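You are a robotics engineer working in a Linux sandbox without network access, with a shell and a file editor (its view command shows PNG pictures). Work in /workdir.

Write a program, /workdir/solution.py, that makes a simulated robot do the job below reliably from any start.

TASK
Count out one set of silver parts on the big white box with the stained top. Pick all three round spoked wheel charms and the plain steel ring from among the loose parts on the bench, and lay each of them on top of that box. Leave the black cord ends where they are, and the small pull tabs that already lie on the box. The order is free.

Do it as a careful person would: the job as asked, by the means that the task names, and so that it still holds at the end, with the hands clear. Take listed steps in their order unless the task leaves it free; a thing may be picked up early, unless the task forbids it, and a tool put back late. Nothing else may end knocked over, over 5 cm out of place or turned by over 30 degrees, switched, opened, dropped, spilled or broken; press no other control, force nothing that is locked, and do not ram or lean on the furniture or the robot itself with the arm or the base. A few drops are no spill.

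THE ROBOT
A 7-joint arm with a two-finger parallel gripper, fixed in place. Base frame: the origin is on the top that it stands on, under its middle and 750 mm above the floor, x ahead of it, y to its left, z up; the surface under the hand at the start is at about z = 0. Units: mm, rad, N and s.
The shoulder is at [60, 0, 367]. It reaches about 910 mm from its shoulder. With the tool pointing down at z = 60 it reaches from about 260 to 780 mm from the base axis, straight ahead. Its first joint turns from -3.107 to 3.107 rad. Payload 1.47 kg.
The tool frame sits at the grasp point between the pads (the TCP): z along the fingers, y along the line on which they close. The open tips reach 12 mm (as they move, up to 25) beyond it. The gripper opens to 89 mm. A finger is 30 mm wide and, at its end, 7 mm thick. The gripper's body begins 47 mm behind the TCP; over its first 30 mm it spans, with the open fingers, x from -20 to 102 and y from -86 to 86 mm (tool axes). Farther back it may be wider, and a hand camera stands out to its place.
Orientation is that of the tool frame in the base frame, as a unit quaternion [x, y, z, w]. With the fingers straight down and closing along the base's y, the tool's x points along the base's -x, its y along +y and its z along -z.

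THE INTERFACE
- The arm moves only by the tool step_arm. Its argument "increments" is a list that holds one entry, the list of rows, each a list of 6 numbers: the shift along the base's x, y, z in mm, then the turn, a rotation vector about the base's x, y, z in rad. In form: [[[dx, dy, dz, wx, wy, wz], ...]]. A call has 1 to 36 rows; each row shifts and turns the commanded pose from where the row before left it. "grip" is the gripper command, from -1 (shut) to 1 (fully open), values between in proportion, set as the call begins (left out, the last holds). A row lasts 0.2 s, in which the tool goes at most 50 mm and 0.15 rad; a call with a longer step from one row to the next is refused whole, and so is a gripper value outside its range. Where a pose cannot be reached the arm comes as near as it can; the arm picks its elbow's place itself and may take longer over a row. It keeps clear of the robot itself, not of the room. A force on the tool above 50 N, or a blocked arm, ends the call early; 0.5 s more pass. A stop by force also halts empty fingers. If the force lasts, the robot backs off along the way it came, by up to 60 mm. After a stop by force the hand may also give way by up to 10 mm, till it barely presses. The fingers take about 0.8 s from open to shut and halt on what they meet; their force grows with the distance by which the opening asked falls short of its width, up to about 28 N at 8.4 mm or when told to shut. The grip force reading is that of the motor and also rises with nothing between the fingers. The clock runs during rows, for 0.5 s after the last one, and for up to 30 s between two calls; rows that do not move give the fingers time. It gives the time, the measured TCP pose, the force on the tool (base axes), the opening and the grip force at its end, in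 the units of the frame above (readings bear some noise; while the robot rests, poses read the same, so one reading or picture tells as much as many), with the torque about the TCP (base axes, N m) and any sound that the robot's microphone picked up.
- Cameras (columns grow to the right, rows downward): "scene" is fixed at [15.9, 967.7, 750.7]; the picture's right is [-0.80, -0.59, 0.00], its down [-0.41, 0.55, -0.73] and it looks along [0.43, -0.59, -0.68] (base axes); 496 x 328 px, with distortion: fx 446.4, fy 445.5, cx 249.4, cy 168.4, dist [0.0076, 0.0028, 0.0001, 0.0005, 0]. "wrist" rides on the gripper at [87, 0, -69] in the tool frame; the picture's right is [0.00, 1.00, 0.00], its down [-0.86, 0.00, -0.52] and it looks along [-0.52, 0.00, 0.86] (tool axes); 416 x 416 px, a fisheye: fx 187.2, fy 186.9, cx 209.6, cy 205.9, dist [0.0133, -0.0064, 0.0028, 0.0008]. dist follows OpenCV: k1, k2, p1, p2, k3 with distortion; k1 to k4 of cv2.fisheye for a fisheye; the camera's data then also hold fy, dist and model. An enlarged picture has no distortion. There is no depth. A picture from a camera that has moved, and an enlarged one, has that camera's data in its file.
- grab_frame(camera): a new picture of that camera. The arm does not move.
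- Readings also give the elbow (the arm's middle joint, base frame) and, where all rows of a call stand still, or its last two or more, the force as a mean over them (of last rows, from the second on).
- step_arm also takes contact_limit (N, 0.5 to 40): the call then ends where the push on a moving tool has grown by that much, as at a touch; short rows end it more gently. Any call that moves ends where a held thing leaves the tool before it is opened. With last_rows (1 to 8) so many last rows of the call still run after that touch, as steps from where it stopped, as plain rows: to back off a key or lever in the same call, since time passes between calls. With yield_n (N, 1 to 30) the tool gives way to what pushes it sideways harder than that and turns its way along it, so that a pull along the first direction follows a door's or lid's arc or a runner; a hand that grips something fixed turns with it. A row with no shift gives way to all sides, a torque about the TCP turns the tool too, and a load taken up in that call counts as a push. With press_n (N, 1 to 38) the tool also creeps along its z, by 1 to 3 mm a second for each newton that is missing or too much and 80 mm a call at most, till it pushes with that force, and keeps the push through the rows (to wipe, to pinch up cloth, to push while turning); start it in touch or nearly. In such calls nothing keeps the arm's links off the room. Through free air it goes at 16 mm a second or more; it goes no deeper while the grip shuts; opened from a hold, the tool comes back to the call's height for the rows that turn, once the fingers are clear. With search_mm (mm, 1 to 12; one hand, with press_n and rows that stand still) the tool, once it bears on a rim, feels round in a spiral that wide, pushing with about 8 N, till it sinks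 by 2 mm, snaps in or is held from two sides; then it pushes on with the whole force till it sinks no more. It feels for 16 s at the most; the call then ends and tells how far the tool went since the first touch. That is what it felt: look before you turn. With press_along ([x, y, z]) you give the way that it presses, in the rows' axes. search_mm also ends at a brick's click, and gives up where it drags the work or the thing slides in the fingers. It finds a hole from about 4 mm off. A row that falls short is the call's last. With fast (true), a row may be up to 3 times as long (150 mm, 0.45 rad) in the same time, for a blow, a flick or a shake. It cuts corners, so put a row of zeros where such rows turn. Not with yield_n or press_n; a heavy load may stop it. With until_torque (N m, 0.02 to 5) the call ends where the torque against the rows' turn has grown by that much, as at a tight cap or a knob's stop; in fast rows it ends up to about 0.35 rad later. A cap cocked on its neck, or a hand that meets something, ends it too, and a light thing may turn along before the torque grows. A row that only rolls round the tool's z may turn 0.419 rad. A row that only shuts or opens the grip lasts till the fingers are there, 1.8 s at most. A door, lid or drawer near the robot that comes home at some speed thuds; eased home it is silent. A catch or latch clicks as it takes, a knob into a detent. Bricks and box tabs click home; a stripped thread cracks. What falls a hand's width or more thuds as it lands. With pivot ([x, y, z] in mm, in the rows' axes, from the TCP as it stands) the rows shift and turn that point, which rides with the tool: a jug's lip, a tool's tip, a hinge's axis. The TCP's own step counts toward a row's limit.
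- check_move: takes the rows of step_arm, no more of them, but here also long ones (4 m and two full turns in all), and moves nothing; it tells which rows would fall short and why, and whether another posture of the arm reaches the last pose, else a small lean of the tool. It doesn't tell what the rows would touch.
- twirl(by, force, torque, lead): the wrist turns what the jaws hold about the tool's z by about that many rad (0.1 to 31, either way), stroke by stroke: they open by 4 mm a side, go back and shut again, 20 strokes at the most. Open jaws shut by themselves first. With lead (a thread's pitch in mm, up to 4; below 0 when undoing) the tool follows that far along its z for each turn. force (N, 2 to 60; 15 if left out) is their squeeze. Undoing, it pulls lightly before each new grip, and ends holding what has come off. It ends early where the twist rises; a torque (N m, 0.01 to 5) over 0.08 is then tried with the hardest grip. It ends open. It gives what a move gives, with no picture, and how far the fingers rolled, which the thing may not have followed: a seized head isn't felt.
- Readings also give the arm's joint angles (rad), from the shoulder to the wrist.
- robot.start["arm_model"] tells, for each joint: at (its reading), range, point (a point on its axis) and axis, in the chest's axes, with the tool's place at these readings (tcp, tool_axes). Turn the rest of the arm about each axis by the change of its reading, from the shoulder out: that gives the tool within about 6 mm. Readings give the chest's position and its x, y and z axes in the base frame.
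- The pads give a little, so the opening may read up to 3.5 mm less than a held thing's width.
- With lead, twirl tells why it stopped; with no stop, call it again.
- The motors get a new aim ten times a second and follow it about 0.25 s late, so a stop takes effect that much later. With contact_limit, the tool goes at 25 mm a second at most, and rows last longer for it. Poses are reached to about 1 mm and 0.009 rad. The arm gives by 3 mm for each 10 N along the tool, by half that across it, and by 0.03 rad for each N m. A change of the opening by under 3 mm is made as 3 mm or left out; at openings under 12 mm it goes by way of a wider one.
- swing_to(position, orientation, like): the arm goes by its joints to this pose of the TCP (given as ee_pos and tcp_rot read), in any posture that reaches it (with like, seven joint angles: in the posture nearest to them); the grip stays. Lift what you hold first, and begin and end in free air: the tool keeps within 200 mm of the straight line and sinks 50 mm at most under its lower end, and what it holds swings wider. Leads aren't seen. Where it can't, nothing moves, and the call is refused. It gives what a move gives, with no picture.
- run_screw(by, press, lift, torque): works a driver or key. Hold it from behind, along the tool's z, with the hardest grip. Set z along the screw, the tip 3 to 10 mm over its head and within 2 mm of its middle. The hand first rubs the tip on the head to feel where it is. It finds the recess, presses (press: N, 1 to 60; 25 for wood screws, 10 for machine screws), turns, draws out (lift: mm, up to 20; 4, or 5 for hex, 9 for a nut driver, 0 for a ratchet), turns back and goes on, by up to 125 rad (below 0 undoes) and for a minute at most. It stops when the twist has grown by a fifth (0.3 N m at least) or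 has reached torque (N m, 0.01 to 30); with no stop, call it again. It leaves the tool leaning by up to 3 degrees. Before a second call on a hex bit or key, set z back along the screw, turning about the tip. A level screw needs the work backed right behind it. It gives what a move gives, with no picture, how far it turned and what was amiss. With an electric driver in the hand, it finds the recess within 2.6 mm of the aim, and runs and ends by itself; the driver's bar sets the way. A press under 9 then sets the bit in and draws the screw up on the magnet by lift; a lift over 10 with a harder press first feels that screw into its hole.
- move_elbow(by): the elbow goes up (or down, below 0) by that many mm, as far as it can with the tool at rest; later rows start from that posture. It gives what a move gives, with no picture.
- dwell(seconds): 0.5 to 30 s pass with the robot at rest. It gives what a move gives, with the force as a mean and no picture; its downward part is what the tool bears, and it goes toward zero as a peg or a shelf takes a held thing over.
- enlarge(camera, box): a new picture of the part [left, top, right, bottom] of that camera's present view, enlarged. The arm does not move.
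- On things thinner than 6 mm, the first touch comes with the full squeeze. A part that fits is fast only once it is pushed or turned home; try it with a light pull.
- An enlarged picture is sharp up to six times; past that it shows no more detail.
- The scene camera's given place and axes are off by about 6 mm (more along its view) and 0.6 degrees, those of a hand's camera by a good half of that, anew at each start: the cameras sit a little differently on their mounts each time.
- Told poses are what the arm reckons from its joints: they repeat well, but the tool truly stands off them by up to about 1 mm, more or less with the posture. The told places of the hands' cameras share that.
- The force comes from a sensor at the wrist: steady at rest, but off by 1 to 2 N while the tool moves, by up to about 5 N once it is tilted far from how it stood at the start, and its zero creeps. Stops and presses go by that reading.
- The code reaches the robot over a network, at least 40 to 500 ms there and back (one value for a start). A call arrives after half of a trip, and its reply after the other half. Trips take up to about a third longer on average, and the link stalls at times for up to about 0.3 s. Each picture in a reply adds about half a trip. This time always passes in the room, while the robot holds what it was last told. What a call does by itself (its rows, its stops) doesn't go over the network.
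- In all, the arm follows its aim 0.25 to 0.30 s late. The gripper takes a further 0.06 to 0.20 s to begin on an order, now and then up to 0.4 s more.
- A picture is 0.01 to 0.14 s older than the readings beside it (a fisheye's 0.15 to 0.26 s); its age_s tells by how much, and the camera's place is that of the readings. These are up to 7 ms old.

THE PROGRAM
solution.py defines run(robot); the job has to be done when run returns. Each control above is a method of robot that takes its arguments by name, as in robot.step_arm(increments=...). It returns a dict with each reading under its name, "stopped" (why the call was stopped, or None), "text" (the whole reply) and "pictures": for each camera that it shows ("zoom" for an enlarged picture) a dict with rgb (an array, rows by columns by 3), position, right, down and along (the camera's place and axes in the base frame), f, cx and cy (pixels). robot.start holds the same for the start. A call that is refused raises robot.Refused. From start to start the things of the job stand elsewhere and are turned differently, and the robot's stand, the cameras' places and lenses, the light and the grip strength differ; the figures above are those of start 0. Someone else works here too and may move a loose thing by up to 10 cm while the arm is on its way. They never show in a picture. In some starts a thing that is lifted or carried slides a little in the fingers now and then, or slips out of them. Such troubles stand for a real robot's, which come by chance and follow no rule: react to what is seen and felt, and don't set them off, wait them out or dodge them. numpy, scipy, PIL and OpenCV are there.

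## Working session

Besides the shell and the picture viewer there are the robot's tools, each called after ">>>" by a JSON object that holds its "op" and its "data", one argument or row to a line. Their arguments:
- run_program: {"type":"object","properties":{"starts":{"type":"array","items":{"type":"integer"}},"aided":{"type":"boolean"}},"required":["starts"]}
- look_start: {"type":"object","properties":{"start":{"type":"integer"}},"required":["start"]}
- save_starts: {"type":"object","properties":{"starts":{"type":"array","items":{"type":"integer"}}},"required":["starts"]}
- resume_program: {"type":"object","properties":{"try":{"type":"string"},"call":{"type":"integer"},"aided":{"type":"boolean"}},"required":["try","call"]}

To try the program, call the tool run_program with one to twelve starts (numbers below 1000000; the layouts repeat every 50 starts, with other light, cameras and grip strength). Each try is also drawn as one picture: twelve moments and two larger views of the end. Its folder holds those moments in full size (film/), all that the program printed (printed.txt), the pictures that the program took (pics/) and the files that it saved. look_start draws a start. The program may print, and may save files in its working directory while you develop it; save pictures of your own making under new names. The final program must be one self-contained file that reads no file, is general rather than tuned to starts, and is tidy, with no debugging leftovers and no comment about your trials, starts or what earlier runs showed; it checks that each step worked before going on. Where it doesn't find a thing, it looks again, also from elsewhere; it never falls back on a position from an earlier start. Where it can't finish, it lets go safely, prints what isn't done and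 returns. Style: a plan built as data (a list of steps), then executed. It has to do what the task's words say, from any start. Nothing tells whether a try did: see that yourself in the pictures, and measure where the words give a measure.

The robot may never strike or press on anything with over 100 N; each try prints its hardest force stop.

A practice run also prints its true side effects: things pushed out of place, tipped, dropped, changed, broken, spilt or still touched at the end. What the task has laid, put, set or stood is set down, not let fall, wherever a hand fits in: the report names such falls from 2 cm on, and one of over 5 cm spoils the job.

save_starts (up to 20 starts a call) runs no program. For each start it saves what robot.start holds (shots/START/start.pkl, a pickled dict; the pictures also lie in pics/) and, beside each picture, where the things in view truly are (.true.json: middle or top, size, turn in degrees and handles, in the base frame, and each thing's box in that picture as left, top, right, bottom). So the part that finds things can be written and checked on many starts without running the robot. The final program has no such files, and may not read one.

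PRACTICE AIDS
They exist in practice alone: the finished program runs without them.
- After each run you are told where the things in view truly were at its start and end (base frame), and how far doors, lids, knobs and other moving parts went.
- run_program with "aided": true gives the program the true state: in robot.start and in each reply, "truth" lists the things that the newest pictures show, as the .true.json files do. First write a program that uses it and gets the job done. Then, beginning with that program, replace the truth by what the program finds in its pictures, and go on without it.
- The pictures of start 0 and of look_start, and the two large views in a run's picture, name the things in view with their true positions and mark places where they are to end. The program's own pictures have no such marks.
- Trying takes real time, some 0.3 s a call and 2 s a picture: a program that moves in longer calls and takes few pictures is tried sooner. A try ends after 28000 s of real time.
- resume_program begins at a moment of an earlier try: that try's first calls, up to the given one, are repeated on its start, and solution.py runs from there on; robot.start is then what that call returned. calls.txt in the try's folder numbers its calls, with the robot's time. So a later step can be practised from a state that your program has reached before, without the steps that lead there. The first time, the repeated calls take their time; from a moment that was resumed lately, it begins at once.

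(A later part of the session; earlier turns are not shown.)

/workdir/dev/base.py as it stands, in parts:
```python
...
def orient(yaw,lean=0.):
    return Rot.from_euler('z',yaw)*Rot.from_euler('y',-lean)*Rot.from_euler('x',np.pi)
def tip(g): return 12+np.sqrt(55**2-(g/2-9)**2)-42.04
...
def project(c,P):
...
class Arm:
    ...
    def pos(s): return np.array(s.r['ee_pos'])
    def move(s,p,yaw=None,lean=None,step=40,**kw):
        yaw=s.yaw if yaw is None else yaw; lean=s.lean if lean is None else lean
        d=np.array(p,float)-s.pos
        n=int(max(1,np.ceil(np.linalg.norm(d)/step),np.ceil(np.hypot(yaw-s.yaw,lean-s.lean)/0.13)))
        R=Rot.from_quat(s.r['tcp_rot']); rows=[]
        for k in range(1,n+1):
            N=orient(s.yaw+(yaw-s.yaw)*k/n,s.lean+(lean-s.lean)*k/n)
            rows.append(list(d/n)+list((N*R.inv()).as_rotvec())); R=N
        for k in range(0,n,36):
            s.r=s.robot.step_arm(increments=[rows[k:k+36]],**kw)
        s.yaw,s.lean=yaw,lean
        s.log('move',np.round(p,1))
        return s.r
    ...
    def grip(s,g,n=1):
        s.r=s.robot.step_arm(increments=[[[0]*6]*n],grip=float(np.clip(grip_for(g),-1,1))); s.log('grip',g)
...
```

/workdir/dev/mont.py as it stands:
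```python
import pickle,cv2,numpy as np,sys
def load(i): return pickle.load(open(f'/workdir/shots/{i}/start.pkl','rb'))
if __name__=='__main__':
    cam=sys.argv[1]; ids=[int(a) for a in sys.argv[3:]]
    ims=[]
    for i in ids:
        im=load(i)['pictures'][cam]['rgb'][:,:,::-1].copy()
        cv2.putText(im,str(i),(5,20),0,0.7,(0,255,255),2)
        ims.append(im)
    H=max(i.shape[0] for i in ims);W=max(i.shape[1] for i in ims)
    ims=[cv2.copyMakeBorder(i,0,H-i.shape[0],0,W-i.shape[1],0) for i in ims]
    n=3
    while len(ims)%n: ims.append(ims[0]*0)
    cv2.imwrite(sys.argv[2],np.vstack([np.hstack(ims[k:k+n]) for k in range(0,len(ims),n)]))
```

```bash
cd /workdir; cat dev/base.py > solution.py; cat >> solution.py <<'E'
Arm.log=lambda s,*a:None
def run(robot):
    a=Arm(robot)
    T=robot.start['truth']
    ps=[t for t in T if t['name']=='steel ring'][:1]+sorted([t for t in T if t['name']=='wheel charm'],key=lambda t:np.hypot(t['centre'][0]-330,t['centre'][1]-430))[:1]
    out=[]
    for t in ps:
        name=t['name']; D=23 if 'ring' in name else 33
        x,y,_=t['centre']; x0,y0=x,y
        a.move([x,y,200],yaw=2.8)
        def near(r):
            c=[t for t in r['truth'] if t['name']==name]
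            return min(c,key=lambda t:np.hypot(*(np.array(t['centre'][:2])-a.pos[:2]))) if c else None
        for k in range(4):
            a.grip(D+14)
            a.move([x,y,60],yaw=2.8)
            t=near(robot.grab_frame(camera='wrist'))
            if t is None: break
            if np.hypot(t['centre'][0]-x,t['centre'][1]-y)>5: out.append('[moved %s]'%(np.array(t['centre'][:2])-[x,y]))
            x,y,_=t['centre']
            a.move([x,y,60]);a.move([x,y,34])
            a.move([x,y,15],step=3,contact_limit=3)
            a.r=robot.step_arm(increments=[[[0]*6]*3],press_n=4)
            a.r=robot.step_arm(increments=[[[0]*6]*5],press_n=4,grip=-1)
            s='%s gap %.1f F %.0f:'%(name,a.r['finger_gap'],a.r['gripper_force'])
            for p,yaw in [([x,y,45],2.8),([x0-30,y0+40,45],2.0),([x0-30,y0-40,45],2.8),([x0-30,y0+40,45],2.0),([x0,y0,45],2.8)]:
                a.move(p,yaw=yaw,step=20)
                if a.r['finger_gap']<5: s+=' LOST t=%.0f'%a.r['clock']; break
                t=near(a.r); d=Rot.from_quat(a.r['tcp_rot']).inv().apply(np.array(t['centre'])-a.pos)
                s+=' (%.0f %.0f %.1f t%d)'%(*d,t['tilt'])
            else: a.move([x0,y0,15],step=3,contact_limit=3)
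            x,y=a.pos[:2]
            out.append(s)
        a.grip(D+14); a.move([x,y,200])
    print('\n'.join(out))
E
```

```text
(no output)
```

>>> {"op": "run_program", "data": {
  "starts": [4,8,11,14],
  "aided": true
}}

```text
start 4: the program crashed; ended at 85 s after 50 calls; force stops 0; side effects: none; picture: runs/006_start4/film.png
truly, at the start (base frame, mm): wheel charm middle [447.0, 404.0, 2.0], turned -164.0 degrees; white counting box top top [671.0, 651.0, 90.0], turned -93.0 degrees; wheel charm middle [346.0, 455.0, 2.0], turned 33.0 degrees; wheel charm middle [421.0, 269.0, 2.0], turned -126.0 degrees; steel ring middle [332.0, 357.0, 2.0], turned 35.0 degrees; cord end middle [380.0, 530.0, 5.0], turned -90.0 degrees
truly, at the end (base frame, mm): wheel charm middle [447.0, 404.0, 2.0], turned -164.0 degrees; white counting box top top [671.0, 651.0, 90.0], turned -93.0 degrees; wheel charm middle [346.0, 455.0, 2.0], turned 33.0 degrees; wheel charm middle [421.0, 269.0, 2.0], turned -126.0 degrees; steel ring middle [310.0, 344.0, 2.0], turned 54.0 degrees; cord end middle [270.0, 400.0, 5.0], turned -50.0 degrees; cord end middle [380.0, 530.0, 5.0], turned -90.0 degrees; zip pull tab middle [556.0, 382.0, 11.0], turned -162.0 degrees; long zip puller middle [560.0, 341.0, 17.0], turned 2.0 degrees; zip pull tab middle [574.0, 365.0, 16.0], turned -25.0 degrees; teardrop zip puller middle [581.0, 374.0, 14.0], turned -148.0 degrees; zip pull tab middle [593.0, 331.0, 16.0], turned 10.0 degrees; zip pull tab middle [585.0, 266.0, 14.0], turned 9.0 degrees; long zip puller middle [604.0, 348.0, 18.0], turned 25.0 degrees; long zip puller middle [608.0, 363.0, 14.0], turned -62.0 degrees; teardrop zip puller middle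 [611.0, 314.0, 12.0], turned 80.0 degrees
Traceback (most recent call last):
  File "solution.py", line 85, in run
    a.grip(D+14); a.move([x,y,200])
                  ~~~~~~^^^^^^^^^^^
  File "solution.py", line 34, in move
    s.r=s.robot.step_arm(increments=[rows[k:k+36]],**kw)
        ~~~~~~~~~~~~~~~~^^^^^^^^^^^^^^^^^^^^^^^^^^^^^^^^
Refused: row 1 steps farther than a row can; nothing moved

start 8: the program crashed; ended at 15 s after 13 calls; force stops 0; side effects: none; picture: runs/006_start8/film.png
truly, at the start (base frame, mm): wheel charm middle [300.0, 273.0, 2.0], turned 97.0 degrees; white counting box top top [723.0, 340.0, 90.0], turned -138.0 degrees; wheel charm middle [477.0, 482.0, 2.0], turned -166.0 degrees; wheel charm middle [342.0, 471.0, 2.0], turned -167.0 degrees; steel ring middle [254.0, 289.0, 2.0], turned 27.0 degrees; zip pull tab middle [617.0, 276.0, 91.0], turned -65.0 degrees; cord end middle [452.0, 246.0, 9.0], turned 32.0 degrees; zip pull tab middle [505.0, 260.0, 14.0], turned 97.0 degrees; zip pull tab middle [451.0, 230.0, 11.0], turned 153.0 degrees; zip pull tab middle [488.0, 222.0, 16.0], turned 125.0 degrees; zip pull tab middle [452.0, 206.0, 16.0], turned -70.0 degrees; cord end middle [434.0, 221.0, 9.0], turned 27.0 degrees; long zip puller middle [425.0, 199.0, 17.0], turned -43.0 degrees; teardrop zip puller middle [463.0, 207.0, 14.0], turned 167.0 degrees; zip pull tab middle [414.0, 199.0, 14.0], turned 19.0 degrees; zip pull tab middle [523.0, 238.0, 14.0], turned -169.0 degrees
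truly, at the end (base frame, mm): wheel charm middle [300.0, 273.0, 2.0], turned 97.0 degrees; white counting box top top [723.0, 340.0, 90.0], turned -138.0 degrees; wheel charm middle [477.0, 482.0, 2.0], turned -166.0 degrees; wheel charm middle [342.0, 471.0, 2.0], turned -167.0 degrees; steel ring middle [248.0, 269.0, 2.0], turned 49.0 degrees; cord end middle [262.0, 445.0, 5.0], turned -95.0 degrees; cord end middle [384.0, 179.0, 9.0], turned -16.0 degrees; cord end middle [385.0, 166.0, 9.0], turned 7.0 degrees; long zip puller middle [425.0, 199.0, 17.0], turned -43.0 degrees; zip pull tab middle [389.0, 128.0, 14.0], turned -36.0 degrees; zip pull tab middle [441.0, 168.0, 16.0], turned -35.0 degrees; cord end middle [431.0, 460.0, 5.0], turned -135.0 degrees; zip pull tab middle [414.0, 118.0, 16.0], turned -160.0 degrees; teardrop zip puller middle [442.0, 144.0, 12.0], turned 35.0 degrees; long zip puller middle [461.0, 173.0, 18.0], turned -20.0 degrees; zip pull tab middle [426.0, 118.0, 15.0], turned 119.0 degrees
Traceback (most recent call last):
  File "solution.py", line 67, in run
    a.move([x,y,60],yaw=2.8)
    ~~~~~~^^^^^^^^^^^^^^^^^^
  File "solution.py", line 34, in move
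    s.r=s.robot.step_arm(increments=[rows[k:k+36]],**kw)
        ~~~~~~~~~~~~~~~~^^^^^^^^^^^^^^^^^^^^^^^^^^^^^^^^
Refused: row 1 steps farther than a row can; nothing moved

start 11: the program ran to its end; ended at 163 s after 108 calls; force stops 0; side effects: none; picture: runs/006_start11/film.png
truly, at the start (base frame, mm): wheel charm middle [361.0, 264.0, 2.0], turned 151.0 degrees; white counting box top top [671.0, 652.0, 90.0], turned -93.0 degrees; wheel charm middle [343.0, 330.0, 2.0], turned 127.0 degrees; wheel charm middle [441.0, 501.0, 2.0], turned -30.0 degrees; steel ring middle [314.0, 424.0, 2.0], turned 158.0 degrees; small glue bottle middle [590.0, 113.0, 9.0], turned -109.0 degrees; zip pull tab middle [609.0, 276.0, 16.0], turned -115.0 degrees; long zip puller middle [560.0, 342.0, 17.0], turned 2.0 degrees; blue tissue pack middle [714.0, 120.0, 23.0]; zip pull tab middle [593.0, 331.0, 16.0], turned 10.0 degrees; zip pull tab middle [643.0, 283.0, 15.0], turned 39.0 degrees; teardrop zip puller middle [611.0, 314.0, 12.0], turned 80.0 degrees; zip pull tab middle [630.0, 312.0, 10.0], turned -1.0 degrees; zip pull tab middle [574.0, 365.0, 16.0], turned -25.0 degrees; long zip puller middle [604.0, 348.0, 18.0], turned 25.0 degrees
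truly, at the end (base frame, mm): wheel charm middle [361.0, 264.0, 2.0], turned 151.0 degrees; white counting box top top [671.0, 652.0, 90.0], turned -93.0 degrees; wheel charm middle [343.0, 329.0, 2.0], turned 54.0 degrees; wheel charm middle [441.0, 501.0, 2.0], turned -30.0 degrees; steel ring middle [314.0, 424.0, 2.0], turned 122.0 degrees; cord end middle [270.0, 400.0, 5.0], turned -50.0 degrees; cord end middle [380.0, 530.0, 5.0], turned -90.0 degrees; long zip puller middle [560.0, 342.0, 17.0], turned 2.0 degrees; zip pull tab middle [574.0, 365.0, 16.0], turned -25.0 degrees; teardrop zip puller middle [581.0, 374.0, 14.0], turned -148.0 degrees; zip pull tab middle [593.0, 331.0, 16.0], turned 10.0 degrees; long zip puller middle [604.0, 348.0, 18.0], turned 25.0 degrees; long zip puller middle [608.0, 363.0, 14.0], turned -62.0 degrees; zip pull tab middle [609.0, 276.0, 16.0], turned -115.0 degrees; teardrop zip puller middle [611.0, 314.0, 12.0], turned 80.0 degrees; zip pull tab middle [628.0, 334.0, 15.0], turned -33.0 degrees
steel ring gap 22.1 F 28: (0 0 22.9 t0) LOST t=15
[moved [12.6  6. ]]
steel ring gap 22.9 F 28: (0 1 22.9 t0) (1 0 23.3 t0) (0 0 23.3 t0) (0 0 23.5 t0) (-0 -0 23.6 t0)
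steel ring gap 22.9 F 28: (-0 -0 23.6 t1) (0 -0 23.3 t0) (1 0 23.0 t0) (-0 0 23.5 t1) (-0 -0 23.6 t0)
steel ring gap 22.9 F 28: (0 -1 22.5 t0) (-0 0 22.8 t0) (-0 0 23.1 t0) (-0 -0 22.8 t0) (0 0 23.0 t0)
wheel charm gap 32.3 F 27: (0 1 22.6 t0) (0 0 23.2 t0) (-0 -0 23.1 t0) LOST t=101
[moved [-10.3 -19.3]]
wheel charm gap 32.8 F 27: (1 0 23.4 t0) (0 -0 22.9 t0) (1 -0 23.5 t0) (1 -0 23.3 t0) (1 0 23.0 t0)
wheel charm gap 32.8 F 29: (1 0 23.6 t0) LOST t=137
[moved [ 5.1 -9.4]]
wheel charm gap 32.3 F 28: (0 -1 22.8 t0) (0 0 23.3 t0) (0 -0 22.8 t0) (-0 0 23.2 t0) (-0 -0 23.2 t0)

start 14: the program ran to its end; ended at 193 s after 118 calls; force stops 0; side effects: none; picture: runs/006_start14/film.png
truly, at the start (base frame, mm): wheel charm middle [372.0, 498.0, 2.0], turned 39.0 degrees; white counting box top top [723.0, 340.0, 90.0], turned -138.0 degrees; wheel charm middle [517.0, 537.0, 2.0], turned 167.0 degrees; wheel charm middle [462.0, 406.0, 2.0], turned 155.0 degrees; steel ring middle [381.0, 411.0, 2.0], turned 96.0 degrees; long zip puller middle [425.0, 199.0, 17.0], turned -43.0 degrees; zip pull tab middle [452.0, 206.0, 16.0], turned -70.0 degrees; zip pull tab middle [451.0, 230.0, 11.0], turned 153.0 degrees; cord end middle [430.0, 235.0, 9.0], turned 39.0 degrees; zip pull tab middle [414.0, 199.0, 14.0], turned 19.0 degrees; cord end middle [452.0, 246.0, 9.0], turned 32.0 degrees; cord end middle [434.0, 221.0, 9.0], turned 27.0 degrees; teardrop zip puller middle [463.0, 207.0, 14.0], turned 167.0 degrees; cord end middle [464.0, 262.0, 9.0], turned -20.0 degrees; zip pull tab middle [488.0, 222.0, 16.0], turned 125.0 degrees; cord end middle [438.0, 204.0, 9.0], turned -49.0 degrees
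truly, at the end (base frame, mm): wheel charm middle [371.0, 499.0, 2.0], turned 42.0 degrees; white counting box top top [723.0, 340.0, 90.0], turned -138.0 degrees; wheel charm middle [517.0, 537.0, 2.0], turned 167.0 degrees; wheel charm middle [462.0, 406.0, 2.0], turned 155.0 degrees; steel ring middle [381.0, 412.0, 2.0], turned 91.0 degrees; cord end middle [431.0, 460.0, 5.0], turned -135.0 degrees; cord end middle [262.0, 446.0, 5.0], turned -95.0 degrees; cord end middle [430.0, 235.0, 9.0], turned 39.0 degrees; cord end middle [434.0, 221.0, 9.0], turned 27.0 degrees; zip pull tab middle [617.0, 276.0, 91.0], turned -65.0 degrees; zip pull tab middle [452.0, 206.0, 16.0], turned -70.0 degrees; teardrop zip puller middle [463.0, 207.0, 14.0], turned 167.0 degrees; long zip puller middle [425.0, 199.0, 17.0], turned -43.0 degrees; cord end middle [397.0, 186.0, 9.0], turned -34.0 degrees; cord end middle [384.0, 179.0, 9.0], turned -16.0 degrees; cord end middle [385.0, 166.0, 9.0], turned 7.0 degrees
steel ring gap 22.3 F 28: (-1 1 23.1 t0) (-0 -0 22.9 t0) (-1 1 22.5 t0) (-1 0 22.7 t0) (-0 0 22.3 t0)
steel ring gap 22.3 F 28: (0 1 22.7 t0) (0 -0 23.0 t0) (-0 1 23.6 t0) (-0 0 22.3 t0) (-0 1 23.2 t0)
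steel ring gap 22.3 F 27: (-0 1 22.9 t0) (0 -1 22.9 t0) (-0 1 23.4 t0) (0 0 22.6 t0) (0 1 23.4 t0)
steel ring gap 22.3 F 27: (0 0 23.3 t0) (0 -0 23.2 t0) (0 -0 23.2 t0) (0 -0 23.1 t0) (-0 0 22.7 t0)
wheel charm gap 33.6 F 27: (1 0 22.6 t0) (1 -0 22.9 t0) (0 0 23.0 t0) (0 -0 22.9 t0) (0 1 22.1 t0)
wheel charm gap 33.6 F 28: (1 1 23.2 t0) (2 -0 22.4 t0) (1 0 23.1 t0) (2 -0 22.8 t0) (1 0 22.4 t0)
wheel charm gap 33.6 F 28: (2 1 22.7 t0) (1 0 23.2 t0) (1 0 22.3 t0) (1 -0 22.4 t0) (1 1 22.7 t0)
wheel charm gap 33.6 F 28: (1 1 22.3 t0) (1 -0 22.9 t0) (1 -0 23.0 t0) (1 0 23.2 t0) (1 0 22.3 t0)
```

```bash
cd /workdir; python3 - <<'E'
s=open('dev/base.py').read()
s=s.replace("""        s.yaw,s.lean=yaw,lean
""","""        M=Rot.from_quat(s.r['tcp_rot']).as_matrix()
        y=np.arctan2(M[0,1],-M[1,1]); s.yaw=y+2*np.pi*np.round(((yaw+s.yaw)/2-y)/2/np.pi); s.lean=np.arcsin(M[2,0])
""")
open('dev/base.py','w').write(s)
E
cat dev/base.py > solution.py; cat >> solution.py <<'E'
Arm.log=lambda s,*a:None
def run(robot):
    a=Arm(robot)
    T=robot.start['truth']
    ps=[t for t in T if t['name']=='steel ring'][:1]+sorted([t for t in T if t['name']=='wheel charm'],key=lambda t:np.hypot(t['centre'][0]-330,t['centre'][1]-430))[:1]
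    out=[]
    for t in ps:
        name=t['name']; D=23 if 'ring' in name else 33
        x,y,_=t['centre']; x0,y0=x,y
        a.move([x,y,200],yaw=2.8,lean=0)
        def near(r):
            c=[t for t in r['truth'] if t['name']==name]
            return min(c,key=lambda t:np.hypot(*(np.array(t['centre'][:2])-a.pos[:2]))) if c else None
        for k in range(4):
            a.grip(D+14)
            a.move([x,y,160],yaw=2.8,lean=0)
            t=near(robot.grab_frame(camera='wrist'))
            if t is None: break
            if np.hypot(t['centre'][0]-x,t['centre'][1]-y)>5: out.append('[moved %s]'%(np.array(t['centre'][:2])-[x,y]))
            x,y,_=t['centre']
            a.move([x,y,60],lean=0);a.move([x,y,34],lean=0)
            a.move([x,y,15],step=3,contact_limit=3)
            a.r=robot.step_arm(increments=[[[0]*6]*3],press_n=4)
            a.r=robot.step_arm(increments=[[[0]*6]*5],press_n=4,grip=-1)
            s='%s gap %.1f t0=%.1f:'%(name,a.r['finger_gap'],a.r['clock'])
            for p,yaw,L in [([x,y,42],2.8,0),([x0,y0,42],1.0,0),([x0,y0,45],1.0,0.5),([x0,y0,140],1.0,0.5),([x0-30,y0+40,140],1.0,.5),([x0,y0,140],1.0,.5),([x0,y0,45],1.0,0.5),([x0,y0,45],2.8,0)]:
                a.move(p,yaw=yaw,lean=L,step=20)
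                if a.r['finger_gap']<5: s+=' LOST t=%.1f at %s %s'%(a.r['clock'],a.pos,a.r.get('sound',a.r['text'][-150:] if 'thud' in a.r['text'] else '')); break
                t=near(a.r); d=Rot.from_quat(a.r['tcp_rot']).inv().apply(np.array(t['centre'])-a.pos)
                s+=' %.1f/%d'%(d[2],t['tilt'])
            else: a.move([x0,y0,15],step=3,contact_limit=3)
            x,y=a.pos[:2]
            out.append(s)
        a.grip(D+14); a.move([x,y,200])
    print('\n'.join(out))
E
```

```text
(no output)
```

>>> {"op": "run_program", "data": {
  "starts": [11,61],
  "aided": true
}}

```text
start 11: the program ran to its end; ended at 181 s after 114 calls; force stops 0; side effects: wheel charm was dropped, not set down; steel ring was dropped, not set down; wheel charm was let fall 7 cm into its place; steel ring was let fall 11 cm into its place; picture: runs/007_start11/film.png
truly, at the start (base frame, mm): wheel charm middle [361.0, 264.0, 2.0], turned 151.0 degrees; white counting box top top [671.0, 652.0, 90.0], turned -93.0 degrees; wheel charm middle [343.0, 330.0, 2.0], turned 127.0 degrees; wheel charm middle [441.0, 501.0, 2.0], turned -30.0 degrees; steel ring middle [314.0, 424.0, 2.0], turned 158.0 degrees; small glue bottle middle [590.0, 113.0, 9.0], turned -109.0 degrees; zip pull tab middle [609.0, 276.0, 16.0], turned -115.0 degrees; long zip puller middle [560.0, 342.0, 17.0], turned 2.0 degrees; blue tissue pack middle [714.0, 120.0, 23.0]; zip pull tab middle [593.0, 331.0, 16.0], turned 10.0 degrees; zip pull tab middle [643.0, 283.0, 15.0], turned 39.0 degrees; teardrop zip puller middle [611.0, 314.0, 12.0], turned 80.0 degrees; zip pull tab middle [630.0, 312.0, 10.0], turned -1.0 degrees; zip pull tab middle [574.0, 365.0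, 16.0], turned -25.0 degrees; long zip puller middle [604.0, 348.0, 18.0], turned 25.0 degrees
truly, at the end (base frame, mm): wheel charm middle [361.0, 264.0, 2.0], turned 151.0 degrees; white counting box top top [671.0, 652.0, 90.0], turned -93.0 degrees; wheel charm middle [364.0, 322.0, 2.0], turned -106.0 degrees; wheel charm middle [441.0, 501.0, 2.0], turned -30.0 degrees; steel ring middle [483.0, 481.0, 2.0], turned 104.0 degrees; cord end middle [270.0, 400.0, 5.0], turned -50.0 degrees; cord end middle [380.0, 530.0, 5.0], turned -90.0 degrees; long zip puller middle [560.0, 342.0, 17.0], turned 2.0 degrees; zip pull tab middle [574.0, 365.0, 16.0], turned -25.0 degrees; teardrop zip puller middle [581.0, 374.0, 14.0], turned -148.0 degrees; zip pull tab middle [593.0, 331.0, 16.0], turned 10.0 degrees; zip pull tab middle [588.0, 402.0, 16.0], turned 170.0 degrees; cord end middle [595.0, 354.0, 9.0], turned 41.0 degrees; teardrop zip puller middle [594.0, 399.0, 14.0], turned -164.0 degrees; zip pull tab middle [602.0, 322.0, 13.0], turned 28.0 degrees; long zip puller middle [604.0, 348.0, 18.0], turned 25.0 degrees
steel ring gap 22.5 t0=12.2: 23.0/0 22.9/1 23.4/28 22.9/29 22.9/29 22.8/29 LOST t=24.7 at [314.3 423.6  44.4] 
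[moved [ 6.7 22.4]]
steel ring gap 22.1 t0=37.0: 22.8/0 22.9/0 23.5/29 22.9/29 23.1/29 23.0/29 22.7/29 23.0/0
steel ring gap 22.1 t0=65.3: 22.9/0 22.9/0 23.4/29 LOST t=72.8 at [313.9 424.2 139.8] 0, 0.0, 0.0], [0.0, 1.0, 0.0], [0.0, 0.0, 1.0]]
heard: thud
stopped in row 5: the held thing left the tool; the commanded pose is now the measured one
[moved [169.1  56.8]]
steel ring gap 0.0 t0=85.0: LOST t=85.9 at [483.8 482.8  46.5] 
wheel charm gap 32.3 t0=100.7: 22.4/1 39.5/0 LOST t=106.1 at [342.8 330.8  44.6] 
wheel charm gap 32.3 t0=119.0: 23.4/0 23.1/0 23.2/29 LOST t=126.0 at [342.9 330.3 111.7] 
[moved [21.1 14.7]]
wheel charm gap 34.0 t0=138.8: 22.5/0 23.2/1 22.8/28 23.1/28 22.9/29 22.5/29 22.8/29 23.2/0
wheel charm gap 33.2 t0=166.8: 23.7/0 22.7/0 23.4/29 22.6/29 23.5/29 23.1/29 LOST t=178.2 at [343.9 329.9  59. ]

start 61: the program ran to its end; ended at 235 s after 138 calls; force stops 0; side effects: wheel charm was dropped, not set down; wheel charm was let fall 10 cm into its place; picture: runs/007_start61/film.png
truly, at the start (base frame, mm): wheel charm middle [361.0, 264.0, 2.0], turned 151.0 degrees; white counting box top top [671.0, 651.0, 90.0], turned -93.0 degrees; wheel charm middle [343.0, 330.0, 2.0], turned 126.0 degrees; wheel charm middle [441.0, 501.0, 2.0], turned -30.0 degrees; steel ring middle [314.0, 424.0, 2.0], turned 158.0 degrees; cord end middle [270.0, 400.0, 5.0], turned -50.0 degrees; cord end middle [380.0, 530.0, 5.0], turned -90.0 degrees; cord end middle [599.0, 281.0, 9.0], turned -36.0 degrees; zip pull tab middle [609.0, 276.0, 16.0], turned -115.0 degrees; zip pull tab middle [618.0, 285.0, 15.0], turned 164.0 degrees; teardrop zip puller middle [611.0, 314.0, 12.0], turned 80.0 degrees; small glue bottle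 middle [590.0, 113.0, 9.0], turned -109.0 degrees; long zip puller middle [604.0, 348.0, 18.0], turned 25.0 degrees; zip pull tab middle [628.0, 334.0, 15.0], turned -33.0 degrees; zip pull tab middle [630.0, 312.0, 10.0], turned -1.0 degrees; zip pull tab middle [643.0, 283.0, 15.0], turned 39.0 degrees
truly, at the end (base frame, mm): wheel charm middle [339.0, 321.0, 2.0], turned 161.0 degrees; white counting box top top [671.0, 651.0, 90.0], turned -93.0 degrees; wheel charm middle [496.0, 284.0, 2.0], turned -51.0 degrees; wheel charm middle [441.0, 501.0, 2.0], turned -30.0 degrees; steel ring middle [314.0, 423.0, 2.0], turned 118.0 degrees; cord end middle [270.0, 400.0, 5.0], turned -50.0 degrees; cord end middle [380.0, 530.0, 5.0], turned -90.0 degrees; long zip puller middle [604.0, 348.0, 18.0], turned 25.0 degrees; cord end middle [599.0, 281.0, 9.0], turned -36.0 degrees; zip pull tab middle [609.0, 276.0, 16.0], turned -115.0 degrees; teardrop zip puller middle [611.0, 314.0, 12.0], turned 80.0 degrees; zip pull tab middle [618.0, 285.0, 15.0], turned 164.0 degrees; zip pull tab middle [628.0, 334.0, 15.0], turned -33.0 degrees; zip pull tab middle [624.0, 382.0, 14.0], turned -48.0 degrees; zip pull tab middle [630.0, 312.0, 10.0], turned -1.0 degrees; zip pull tab middle [641.0, 350.0, 16.0], turned 32.0 degrees
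steel ring gap 22.3 t0=12.1: 22.7/0 23.1/0 23.4/29 23.0/29 23.4/29 23.3/29 22.6/29 22.9/0
steel ring gap 22.1 t0=40.8: 23.0/0 22.8/1 23.2/29 23.0/29 22.9/29 22.8/29 22.4/29 LOST t=54.5 at [314.  423.5  44.2] 
[moved [11.  13.5]]
steel ring gap 22.3 t0=66.8: 22.3/0 22.2/0 22.7/29 23.1/29 23.2/29 22.7/28 23.3/29 LOST t=82.9 at [313.9 423.2  44.1] 
[moved [ 6.1 15.8]]
steel ring gap 22.3 t0=94.7: 23.3/0 23.2/0 22.9/29 23.1/29 22.8/29 22.3/29 22.5/28 22.7/0
wheel charm gap 32.4 t0=128.0: 23.1/0 23.0/0 23.6/29 22.8/29 23.2/28 23.5/29 23.2/29 22.7/0
wheel charm gap 32.4 t0=158.7: 23.1/0 22.7/0 22.9/29 22.6/29 22.6/29 22.3/28 22.3/29 22.6/0
wheel charm gap 32.4 t0=189.3: 22.5/0 23.3/0 23.2/29 23.0/29 23.0/29 99.1/0 LOST t=201.3 at [343.4 329.6  45.1] 
[moved [ 17.6 -65.6]]
wheel charm gap 33.6 t0=214.5: 22.7/0 23.1/0 22.5/29 23.5/29 23.6/29 23.0/29 23.2/29 22.8/0
```

```bash
cd /workdir; cat dev/base.py > solution.py; cat >> solution.py <<'E'
Arm.log=lambda s,*a:None
def run(robot):
    a=Arm(robot)
    T=robot.start['truth']
    out=[]
    a.move([400,400,200],yaw=0.9); a.move([400,420,60])
    for z in (25,125):
        lo,hi=650,760
        for k in range(7):
            d=(lo+hi)/2; p=np.array([60+d*np.cos(0.9),d*np.sin(0.9),z])
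            r=robot.check_move(increments=[[list(p-a.pos)+[0,0,0]]])
            if 'would fall short' in r: hi=d
            else: lo=d
        out.append('reach z=%d %.1f %s'%(z,lo,r['text']))
    ps=[t for t in T if t['name']=='steel ring'][:1]+sorted([t for t in T if t['name']=='wheel charm'],key=lambda t:-t['centre'][0])[:1]
    for t in ps:
        name=t['name']; D=23 if 'ring' in name else 33
        c=np.array(t['centre'])
        def near(r):
            cs=[t for t in r['truth'] if t['name']==name]
            return min(cs,key=lambda t:np.hypot(*(np.array(t['centre'][:2])-c[:2]))) if cs else None
        yaw=1.5; h=np.array([np.cos(yaw),np.sin(yaw),0])
        a.move([c[0],c[1],120],yaw=yaw,lean=0)
        for L,e in [(8,4),(15,4),(15,2),(25,2),(25,4),(35,2),(45,0)]:
            a.grip(D+14); th=np.radians(L)
            P=c*[1,1,0]-e*h-orient(yaw,th).apply([-15,0,tip(D+14)])
            a.move(P+[0,0,30],yaw=yaw,lean=th)
            c=np.array(near(robot.grab_frame(camera='wrist'))['centre'])
            P=c*[1,1,0]-e*h-orient(yaw,th).apply([-15,0,tip(D+14)])
            a.move(P+[0,0,8],yaw=yaw,lean=th);a.move(P+[0,0,-5],step=3,contact_limit=3)
            z=a.pos[2]-P[2]
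            a.r=robot.step_arm(increments=[[[0]*6]*3],press_n=4,press_along=[0,0,-1])
            a.r=robot.step_arm(increments=[[[0]*6]*5],press_n=4,grip=-1,press_along=[0,0,-1])
            s='%s pinch L=%d e=%d z=%.1f gap %.1f'%(name,L,e,z,a.r['finger_gap'])
            p=a.pos; a.move(p+[0,0,15],step=5); s+=' lifted gap %.1f %s tilt %d'%(a.r['finger_gap'],near(a.r)['centre'],near(a.r)['tilt'])
            a.move(p+[0,0,-3],step=3,contact_limit=2); a.grip(D+14); a.move(p+[0,0,20]); c=np.array(near(a.r)['centre'])
            out.append(s)
        a.grip(0)
        sg=-1
        for L,e,F in [(0,15,4),(15,0,4),(30,0,4),(30,D/2-3,4),(50,0,4),(50,D/2-4,4),(30,0,8),(30,0,2)]:
            th=np.radians(L)
            P=c*[1,1,0]-e*h-orient(yaw,th).apply([-15,0,tip(0)])
            a.move(P+[0,0,25],yaw=yaw,lean=th);a.move(P+[0,0,10],yaw=yaw,lean=th);a.move(P+[0,0,-5],step=3,contact_limit=3)
            z=a.pos[2]-P[2]
            a.r=robot.step_arm(increments=[[[0]*6]*3],press_n=F,press_along=[0,0,-1])
            p=a.pos
            a.r=robot.step_arm(increments=[[list(sg*h*5)+[0]*3]*6],press_n=F,press_along=[0,0,-1])
            s='%s drag L=%d e=%d F=%d z=%.1f hand %s force %s'%(name,L,e,F,z,np.round(a.pos-p),a.r['force'])
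            a.move(a.pos+[0,0,25]); n=np.array(near(robot.grab_frame(camera='wrist'))['centre']); s+=' part %s'%(n-c); c=n
            out.append(s); sg=-sg
        a.move(a.pos+[0,0,100],lean=0)
    print('\n'.join(out))
E
```

```text
(no output)
```

>>> {"op": "run_program", "data": {
  "starts": [14],
  "aided": true
}}

```text
start 14: the program ran to its end; ended at 368 s after 288 calls; force stops 0; side effects: cord end was pushed out of place; cord end was pushed out of place; tab was pushed out of place; cord end was pushed out of place; cord end was pushed out of place; cord end was pushed out of place; picture: runs/008_start14/film.png
truly, at the start (base frame, mm): wheel charm middle [372.0, 498.0, 2.0], turned 39.0 degrees; white counting box top top [723.0, 340.0, 90.0], turned -138.0 degrees; wheel charm middle [517.0, 537.0, 2.0], turned 167.0 degrees; wheel charm middle [462.0, 406.0, 2.0], turned 155.0 degrees; steel ring middle [381.0, 411.0, 2.0], turned 96.0 degrees; long zip puller middle [425.0, 199.0, 17.0], turned -43.0 degrees; zip pull tab middle [452.0, 206.0, 16.0], turned -70.0 degrees; zip pull tab middle [451.0, 230.0, 11.0], turned 153.0 degrees; cord end middle [430.0, 235.0, 9.0], turned 39.0 degrees; zip pull tab middle [414.0, 199.0, 14.0], turned 19.0 degrees; cord end middle [452.0, 246.0, 9.0], turned 32.0 degrees; cord end middle [434.0, 221.0, 9.0], turned 27.0 degrees; teardrop zip puller middle [463.0, 207.0, 14.0], turned 167.0 degrees; cord end middle [464.0, 262.0, 9.0], turned -20.0 degrees; zip pull tab middle [488.0, 222.0, 16.0], turned 125.0 degrees; cord end middle [438.0, 204.0, 9.0], turned -49.0 degrees
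truly, at the end (base frame, mm): wheel charm middle [372.0, 498.0, 2.0], turned 39.0 degrees; white counting box top top [727.0, 342.0, 90.0], turned -138.0 degrees; wheel charm middle [522.0, 534.0, 2.0], turned 159.0 degrees; wheel charm middle [462.0, 406.0, 2.0], turned 155.0 degrees; steel ring middle [362.0, 405.0, 2.0], turned 78.0 degrees; cord end middle [431.0, 460.0, 5.0], turned -135.0 degrees; zip pull tab middle [620.0, 280.0, 91.0], turned -66.0 degrees; teardrop zip puller middle [413.0, 307.0, 11.0], turned 175.0 degrees; flat zip bag middle [783.0, 557.0, 0.0], its own corners [[807.0, 548.0, 0.0], [800.0, 577.0, 0.0], [759.0, 566.0, 0.0], [767.0, 537.0, 0.0]], 100% lying open; white counting box middle [727.0, 342.0, 45.0], turned -138.0 degrees; cord end middle [407.0, 292.0, 9.0], turned -66.0 degrees; cord end middle [262.0, 446.0, 5.0], turned -95.0 degrees; cord end middle [391.0, 292.0, 9.0], turned -42.0 degrees; zip pull tab middle [369.0, 301.0, 14.0], turned -8.0 degrees; long zip puller middle [383.0, 288.0, 17.0], turned -62.0 degrees; zip pull tab middle [407.0, 274.0, 6.0], turned -49.0 degrees
2 z=0.2 gap 3.9 lifted gap 3.9 [367.0, 406.0, 24.0] tilt 90
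steel ring pinch L=25 e=4 z=-0.1 gap 22.1 lifted gap 22.1 [362.0, 406.0, 15.0] tilt 1
steel ring pinch L=35 e=2 z=0.1 gap 22.1 lifted gap 22.1 [361.0, 406.0, 16.0] tilt 1
steel ring pinch L=45 e=0 z=48.0 gap 0.0 lifted gap 0.0 [362.0, 406.0, 2.0] tilt 0
steel ring drag L=0 e=15 F=4 z=3.9 hand [ -2. -29.   0.] force [0.2, 1.9, 4.4] part [  0. -14.   0.]
steel ring drag L=15 e=0 F=4 z=1.8 hand [ 2. 30.  1.] force [-0.9, -1.8, 5.5] part [ 3. 26.  0.]
steel ring drag L=30 e=0 F=4 z=-0.3 hand [ -2. -29.   0.] force [-0.1, 2.9, 4.7] part [ -3. -29.   0.]
steel ring drag L=30 e=8 F=4 z=3.8 hand [ 3. 29. -1.] force [-0.4, -2.2, 5.4] part [ 2. 15.  0.]
steel ring drag L=50 e=0 F=4 z=45.5 hand [ -3. -29.  -8.] force [-0.4, 0.5, 0.2] part [0. 0. 0.]
steel ring drag L=50 e=7 F=4 z=60.7 hand [ 3. 27.  7.] force [-0.3, 0.5, -0.2] part [0. 0. 0.]
steel ring drag L=30 e=0 F=8 z=-0.2 hand [ -2. -25.   0.] force [-0.8, 4.5, 7.6] part [ -3. -24.   0.]
steel ring drag L=30 e=0 F=2 z=0.2 hand [ 2. 29.  3.] force [-0.3, -1.1, 4.1] part [ 1. 25.  0.]
wheel charm pinch L=8 e=4 z=0.0 gap 32.9 lifted gap 32.9 [516.0, 534.0, 14.0] tilt 0
wheel charm pinch L=15 e=4 z=-0.3 gap 32.4 lifted gap 32.4 [516.0, 534.0, 14.0] tilt 0
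wheel charm pinch L=15 e=2 z=-0.2 gap 32.4 lifted gap 32.4 [518.0, 535.0, 15.0] tilt 0
wheel charm pinch L=25 e=2 z=-0.1 gap 32.4 lifted gap 32.4 [519.0, 535.0, 15.0] tilt 0
wheel charm pinch L=25 e=4 z=-0.1 gap 32.4 lifted gap 32.4 [517.0, 534.0, 15.0] tilt 0
wheel charm pinch L=35 e=2 z=-0.3 gap 32.4 lifted gap 32.4 [517.0, 533.0, 14.0] tilt 0
wheel charm pinch L=45 e=0 z=35.2 gap 0.0 lifted gap 0.0 [517.0, 534.0, 2.0] tilt 0
wheel charm drag L=0 e=15 F=4 z=3.4 hand [ -3. -29.   0.] force [0.1, 1.8, 3.8] part [ -1. -27.   0.]
wheel charm drag L=15 e=0 F=4 z=3.1 hand [ 2. 29.  0.] force [-0.1, -1.8, 4.4] part [ 3. 26.  0.]
wheel charm drag L=30 e=0 F=4 z=3.2 hand [ -2. -30.   0.] force [0.1, 2.0, 3.7] part [ -2. -24.   0.]
wheel charm drag L=30 e=13 F=4 z=3.1 hand [ 2. 29.  0.] force [-0.4, -1.8, 4.4] part [ 3. 26.  0.]
wheel charm drag L=50 e=0 F=4 z=7.8 hand [ 3. -2.  2.] force [-0.5, 0.5, -0.2] part [0. 0. 0.]
wheel charm drag L=50 e=12 F=4 z=18.0 hand [ 1. 33. -8.] force [-0.7, 0.2, 0.1] part [0. 0. 0.]
wheel charm drag L=30 e=0 F=8 z=3.1 hand [ -2. -26.   0.] force [-0.6, 3.6, 8.1] part [ -1. -25.   0.]
wheel charm drag L=30 e=0 F=2 z=3.2 hand [ 2. 30.  0.] force [-0.3, 0.0, 2.6] part [ 3. 24.  0.]
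```

```bash
cd /workdir; head -8 runs/008_start14/printed.txt | cut -c1-250
```

```text
reach z=25 722.2 would fall short: row 1 (row 1: the arm is stretched; short by 4.0 mm and 0.0 rad; no clear posture reaches the last pose from here; it does with the tool turned by [0.209, -0.157, 0.0] rad about the base axes)
reach z=125 729.9 every row is in reach
steel ring pinch L=8 e=4 z=-0.1 gap 22.8 lifted gap 22.8 [381.0, 409.0, 16.0] tilt 1
steel ring pinch L=15 e=4 z=0.2 gap 0.0 lifted gap 0.0 [382.0, 407.0, 2.0] tilt 0
steel ring pinch L=15 e=2 z=0.1 gap 22.1 lifted gap 0.0 [371.0, 407.0, 2.0] tilt 0
steel ring pinch L=25 e=2 z=0.2 gap 3.9 lifted gap 3.9 [367.0, 406.0, 24.0] tilt 90
steel ring pinch L=25 e=4 z=-0.1 gap 22.1 lifted gap 22.1 [362.0, 406.0, 15.0] tilt 1
steel ring pinch L=35 e=2 z=0.1 gap 22.1 lifted gap 22.1 [361.0, 406.0, 16.0] tilt 1
```

View /workdir/runs/008_start14/film.png

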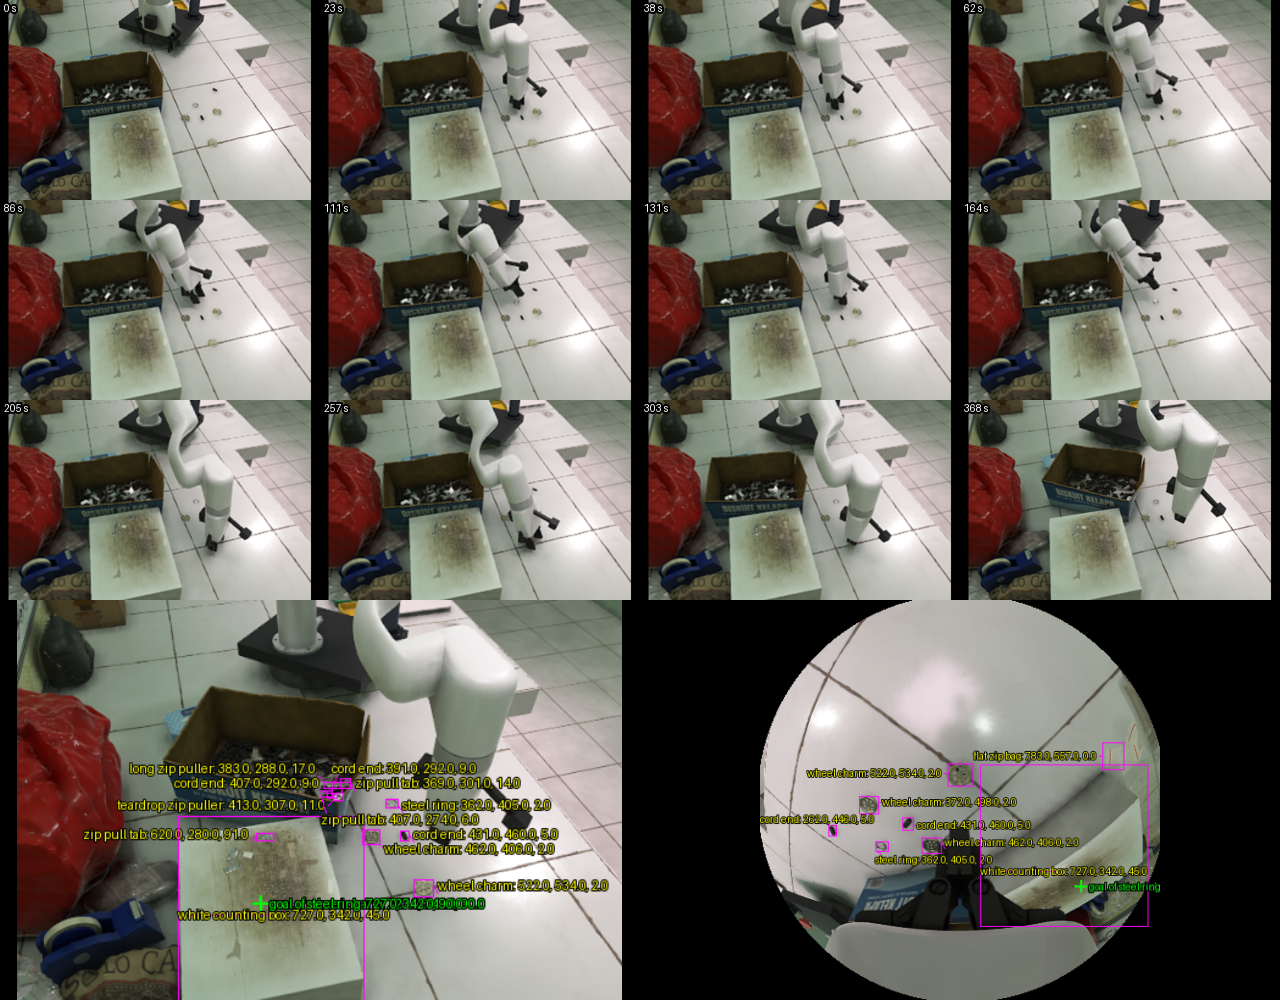

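```bash
cd /workdir; cat > dev/box0.py <<'E'
import numpy as np,cv2,json,sys
from mont import load
from base import project
ims=[]
for i in [0,2,4,5,6,7,9,13]:
    c=load(i)['pictures']['scene']
    b=[t for t in json.load(open(f'/workdir/shots/{i}/pics/000_scene.true.json'))['things'] if 'box top' in t['name']][0]
    g=np.arange(-360,360,4.); X,Y=np.meshgrid(g+b['top'][0],g+b['top'][1],indexing='ij')
    uv=project(c,np.stack([X,Y,X*0+90],-1)).astype(np.float32)
    o=cv2.remap(c['rgb'],uv[...,0],uv[...,1],cv2.INTER_LINEAR)
    rgb=c['rgb'].reshape(-1,3).astype(float); l=rgb.mean(1); w=np.median(rgb[l>np.percentile(l,55)],0)
    f=o/w; L=f.mean(-1)
    br=(f[...,0]-f[...,2])/(L+0.05)
    ims.append(np.vstack([o[...,::-1],cv2.cvtColor(np.clip(L*200,0,255).astype(np.uint8),cv2.COLOR_GRAY2BGR),cv2.applyColorMap(np.clip(128+br*300,0,255).astype(np.uint8),cv2.COLORMAP_JET)]))
    print(i,w,'centre L %.2f br %.2f'%(L[80:100,80:100].mean(),br[80:100,80:100].mean()))
cv2.imwrite('/workdir/dev/m1.png',np.hstack(ims))
E
cd dev; python3 box0.py
```

```text
0 [190. 197. 186.] centre L 0.50 br 0.25
2 [214. 198. 183.] centre L 0.48 br 0.25
4 [183. 179. 173.] centre L 0.48 br 0.22
5 [167. 172. 168.] centre L 0.53 br 0.25
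6 [184. 187. 178.] centre L 0.72 br 0.16
7 [226. 228. 225.] centre L 0.55 br 0.13
9 [170. 192. 192.] centre L 0.53 br 0.19
13 [211. 203. 197.] centre L 0.54 br 0.21
```

View /workdir/dev/m1.png

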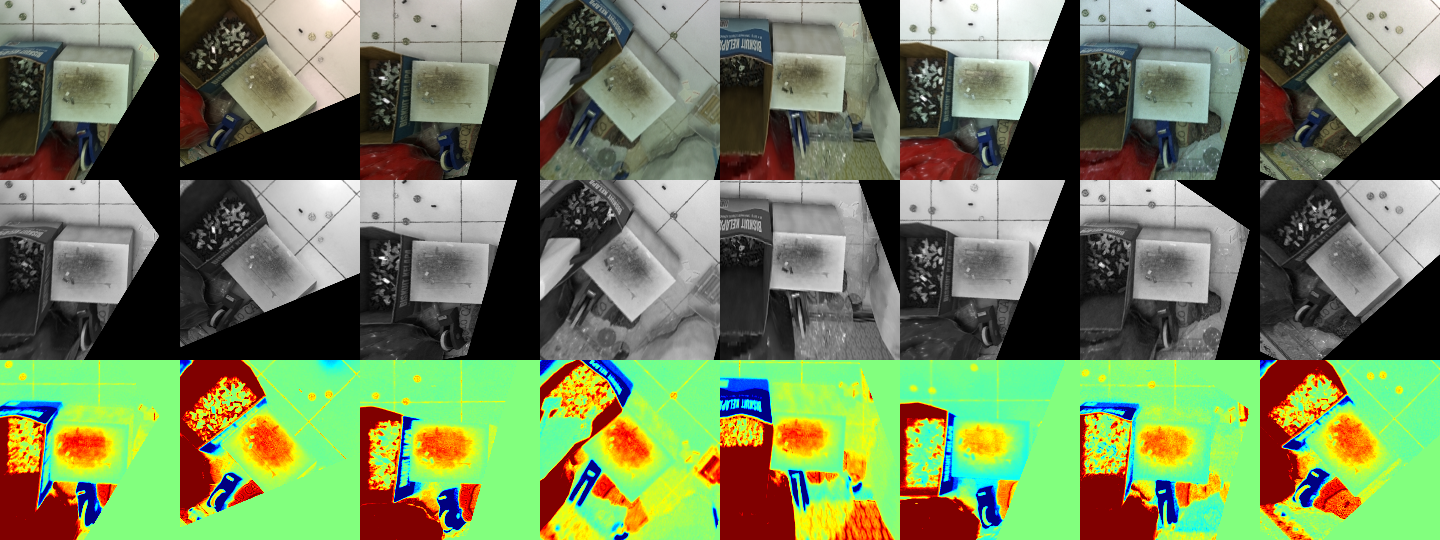

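```bash
cd /workdir; cat dev/base.py > solution.py; cat >> solution.py <<'E'
Arm.log=lambda s,*a:None
def look(a,cam,P,rad):
    c=a.robot.start['pictures'][cam]
    t=np.linspace(0,2*np.pi,16); Q=np.array(P,float)+rad*np.c_[np.cos(t),np.sin(t),0*t]
    if cam=='wrist':
        R0=Rot.from_quat(a.robot.start['tcp_rot']); R=Rot.from_quat(a.r['tcp_rot'])
        Q=(R0*R.inv()).apply(Q-a.pos)+a.robot.start['ee_pos']
    uv=project(c,Q); H,W=c['rgb'].shape[:2]
    b=np.r_[np.clip(uv.min(0),0,[W-20,H-20]),np.clip(uv.max(0),20,[W,H])]
    return a.robot.enlarge(camera=cam,box=[int(x) for x in b])
def run(robot):
    a=Arm(robot); data=[]
    T=robot.start['truth']
    b=[t for t in T if 'box top' in t['name']][0]
    rot=np.radians(b['yaw']+93); R=Rot.from_euler('z',rot)
    room=lambda x,y,z:R.apply([x-671,y-651,0])+[b['top'][0],b['top'][1],z]
    def keep(tag,r):
        data.append((tag,list(r['pictures'].values())[0],r['truth'],a.pos,a.r['tcp_rot'],a.r['finger_gap']))
    if a.yaw<0: a.move([400,200,300],yaw=0)
    a.move(room(420,330,300),yaw=np.pi+rot-0.3)
    keep('full',robot.grab_frame(camera='wrist'))
    keep('cell',look(a,'wrist',room(370,310,0),150))
    keep('cell',look(a,'wrist',room(370,550,0),150))
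    keep('carton',look(a,'wrist',room(530,380,0),170))
    a.move(room(400,520,300),yaw=np.pi/2+rot)
    keep('full',robot.grab_frame(camera='wrist'))
    keep('cell',look(a,'wrist',room(370,550,0),150))
    keep('box',look(a,'wrist',b['top'],190))
    p=room(500,570,260); az=np.arctan2(p[1],p[0]-60)
    a.move(p,yaw=az,lean=0.5)
    keep('full',robot.grab_frame(camera='wrist'))
    keep('box',look(a,'wrist',b['top'],190))
    keep('boxnear',look(a,'wrist',room(620,590,90),90))
    keep('scenebox',look(a,'scene',b['top'],190))
    a.move(room(400,520,300),lean=0)
    a.move([250,150,300])
    keep('scenecell',look(a,'scene',room(370,310,0),150))
    keep('scenecell',look(a,'scene',room(370,550,0),150))
    ps=[t for t in T if t['name']=='steel ring'][:1]+[t for t in T if t['name']=='wheel charm'][:1]
    for t in ps:
        x,y,_=t['centre']; az=np.arctan2(y,x-60)
        if np.hypot(x-60,y)>710: continue
        a.move([x,y,205],yaw=min(np.pi+rot,az+2.8)); a.grip(37 if 'ring' in t['name'] else 47)
        keep('hover',look(a,'wrist',[x,y,0],100))
        if np.hypot(*(R.inv().apply([x-b['top'][0],y-b['top'][1],0])[:1]+671-500))<65: continue
        a.move([x,y,50]); keep('near',look(a,'wrist',[x,y,0],35)); a.move([x,y,205])
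    pickle.dump((T,data),open('data.pkl','wb'))
E
```

```text
(no output)
```

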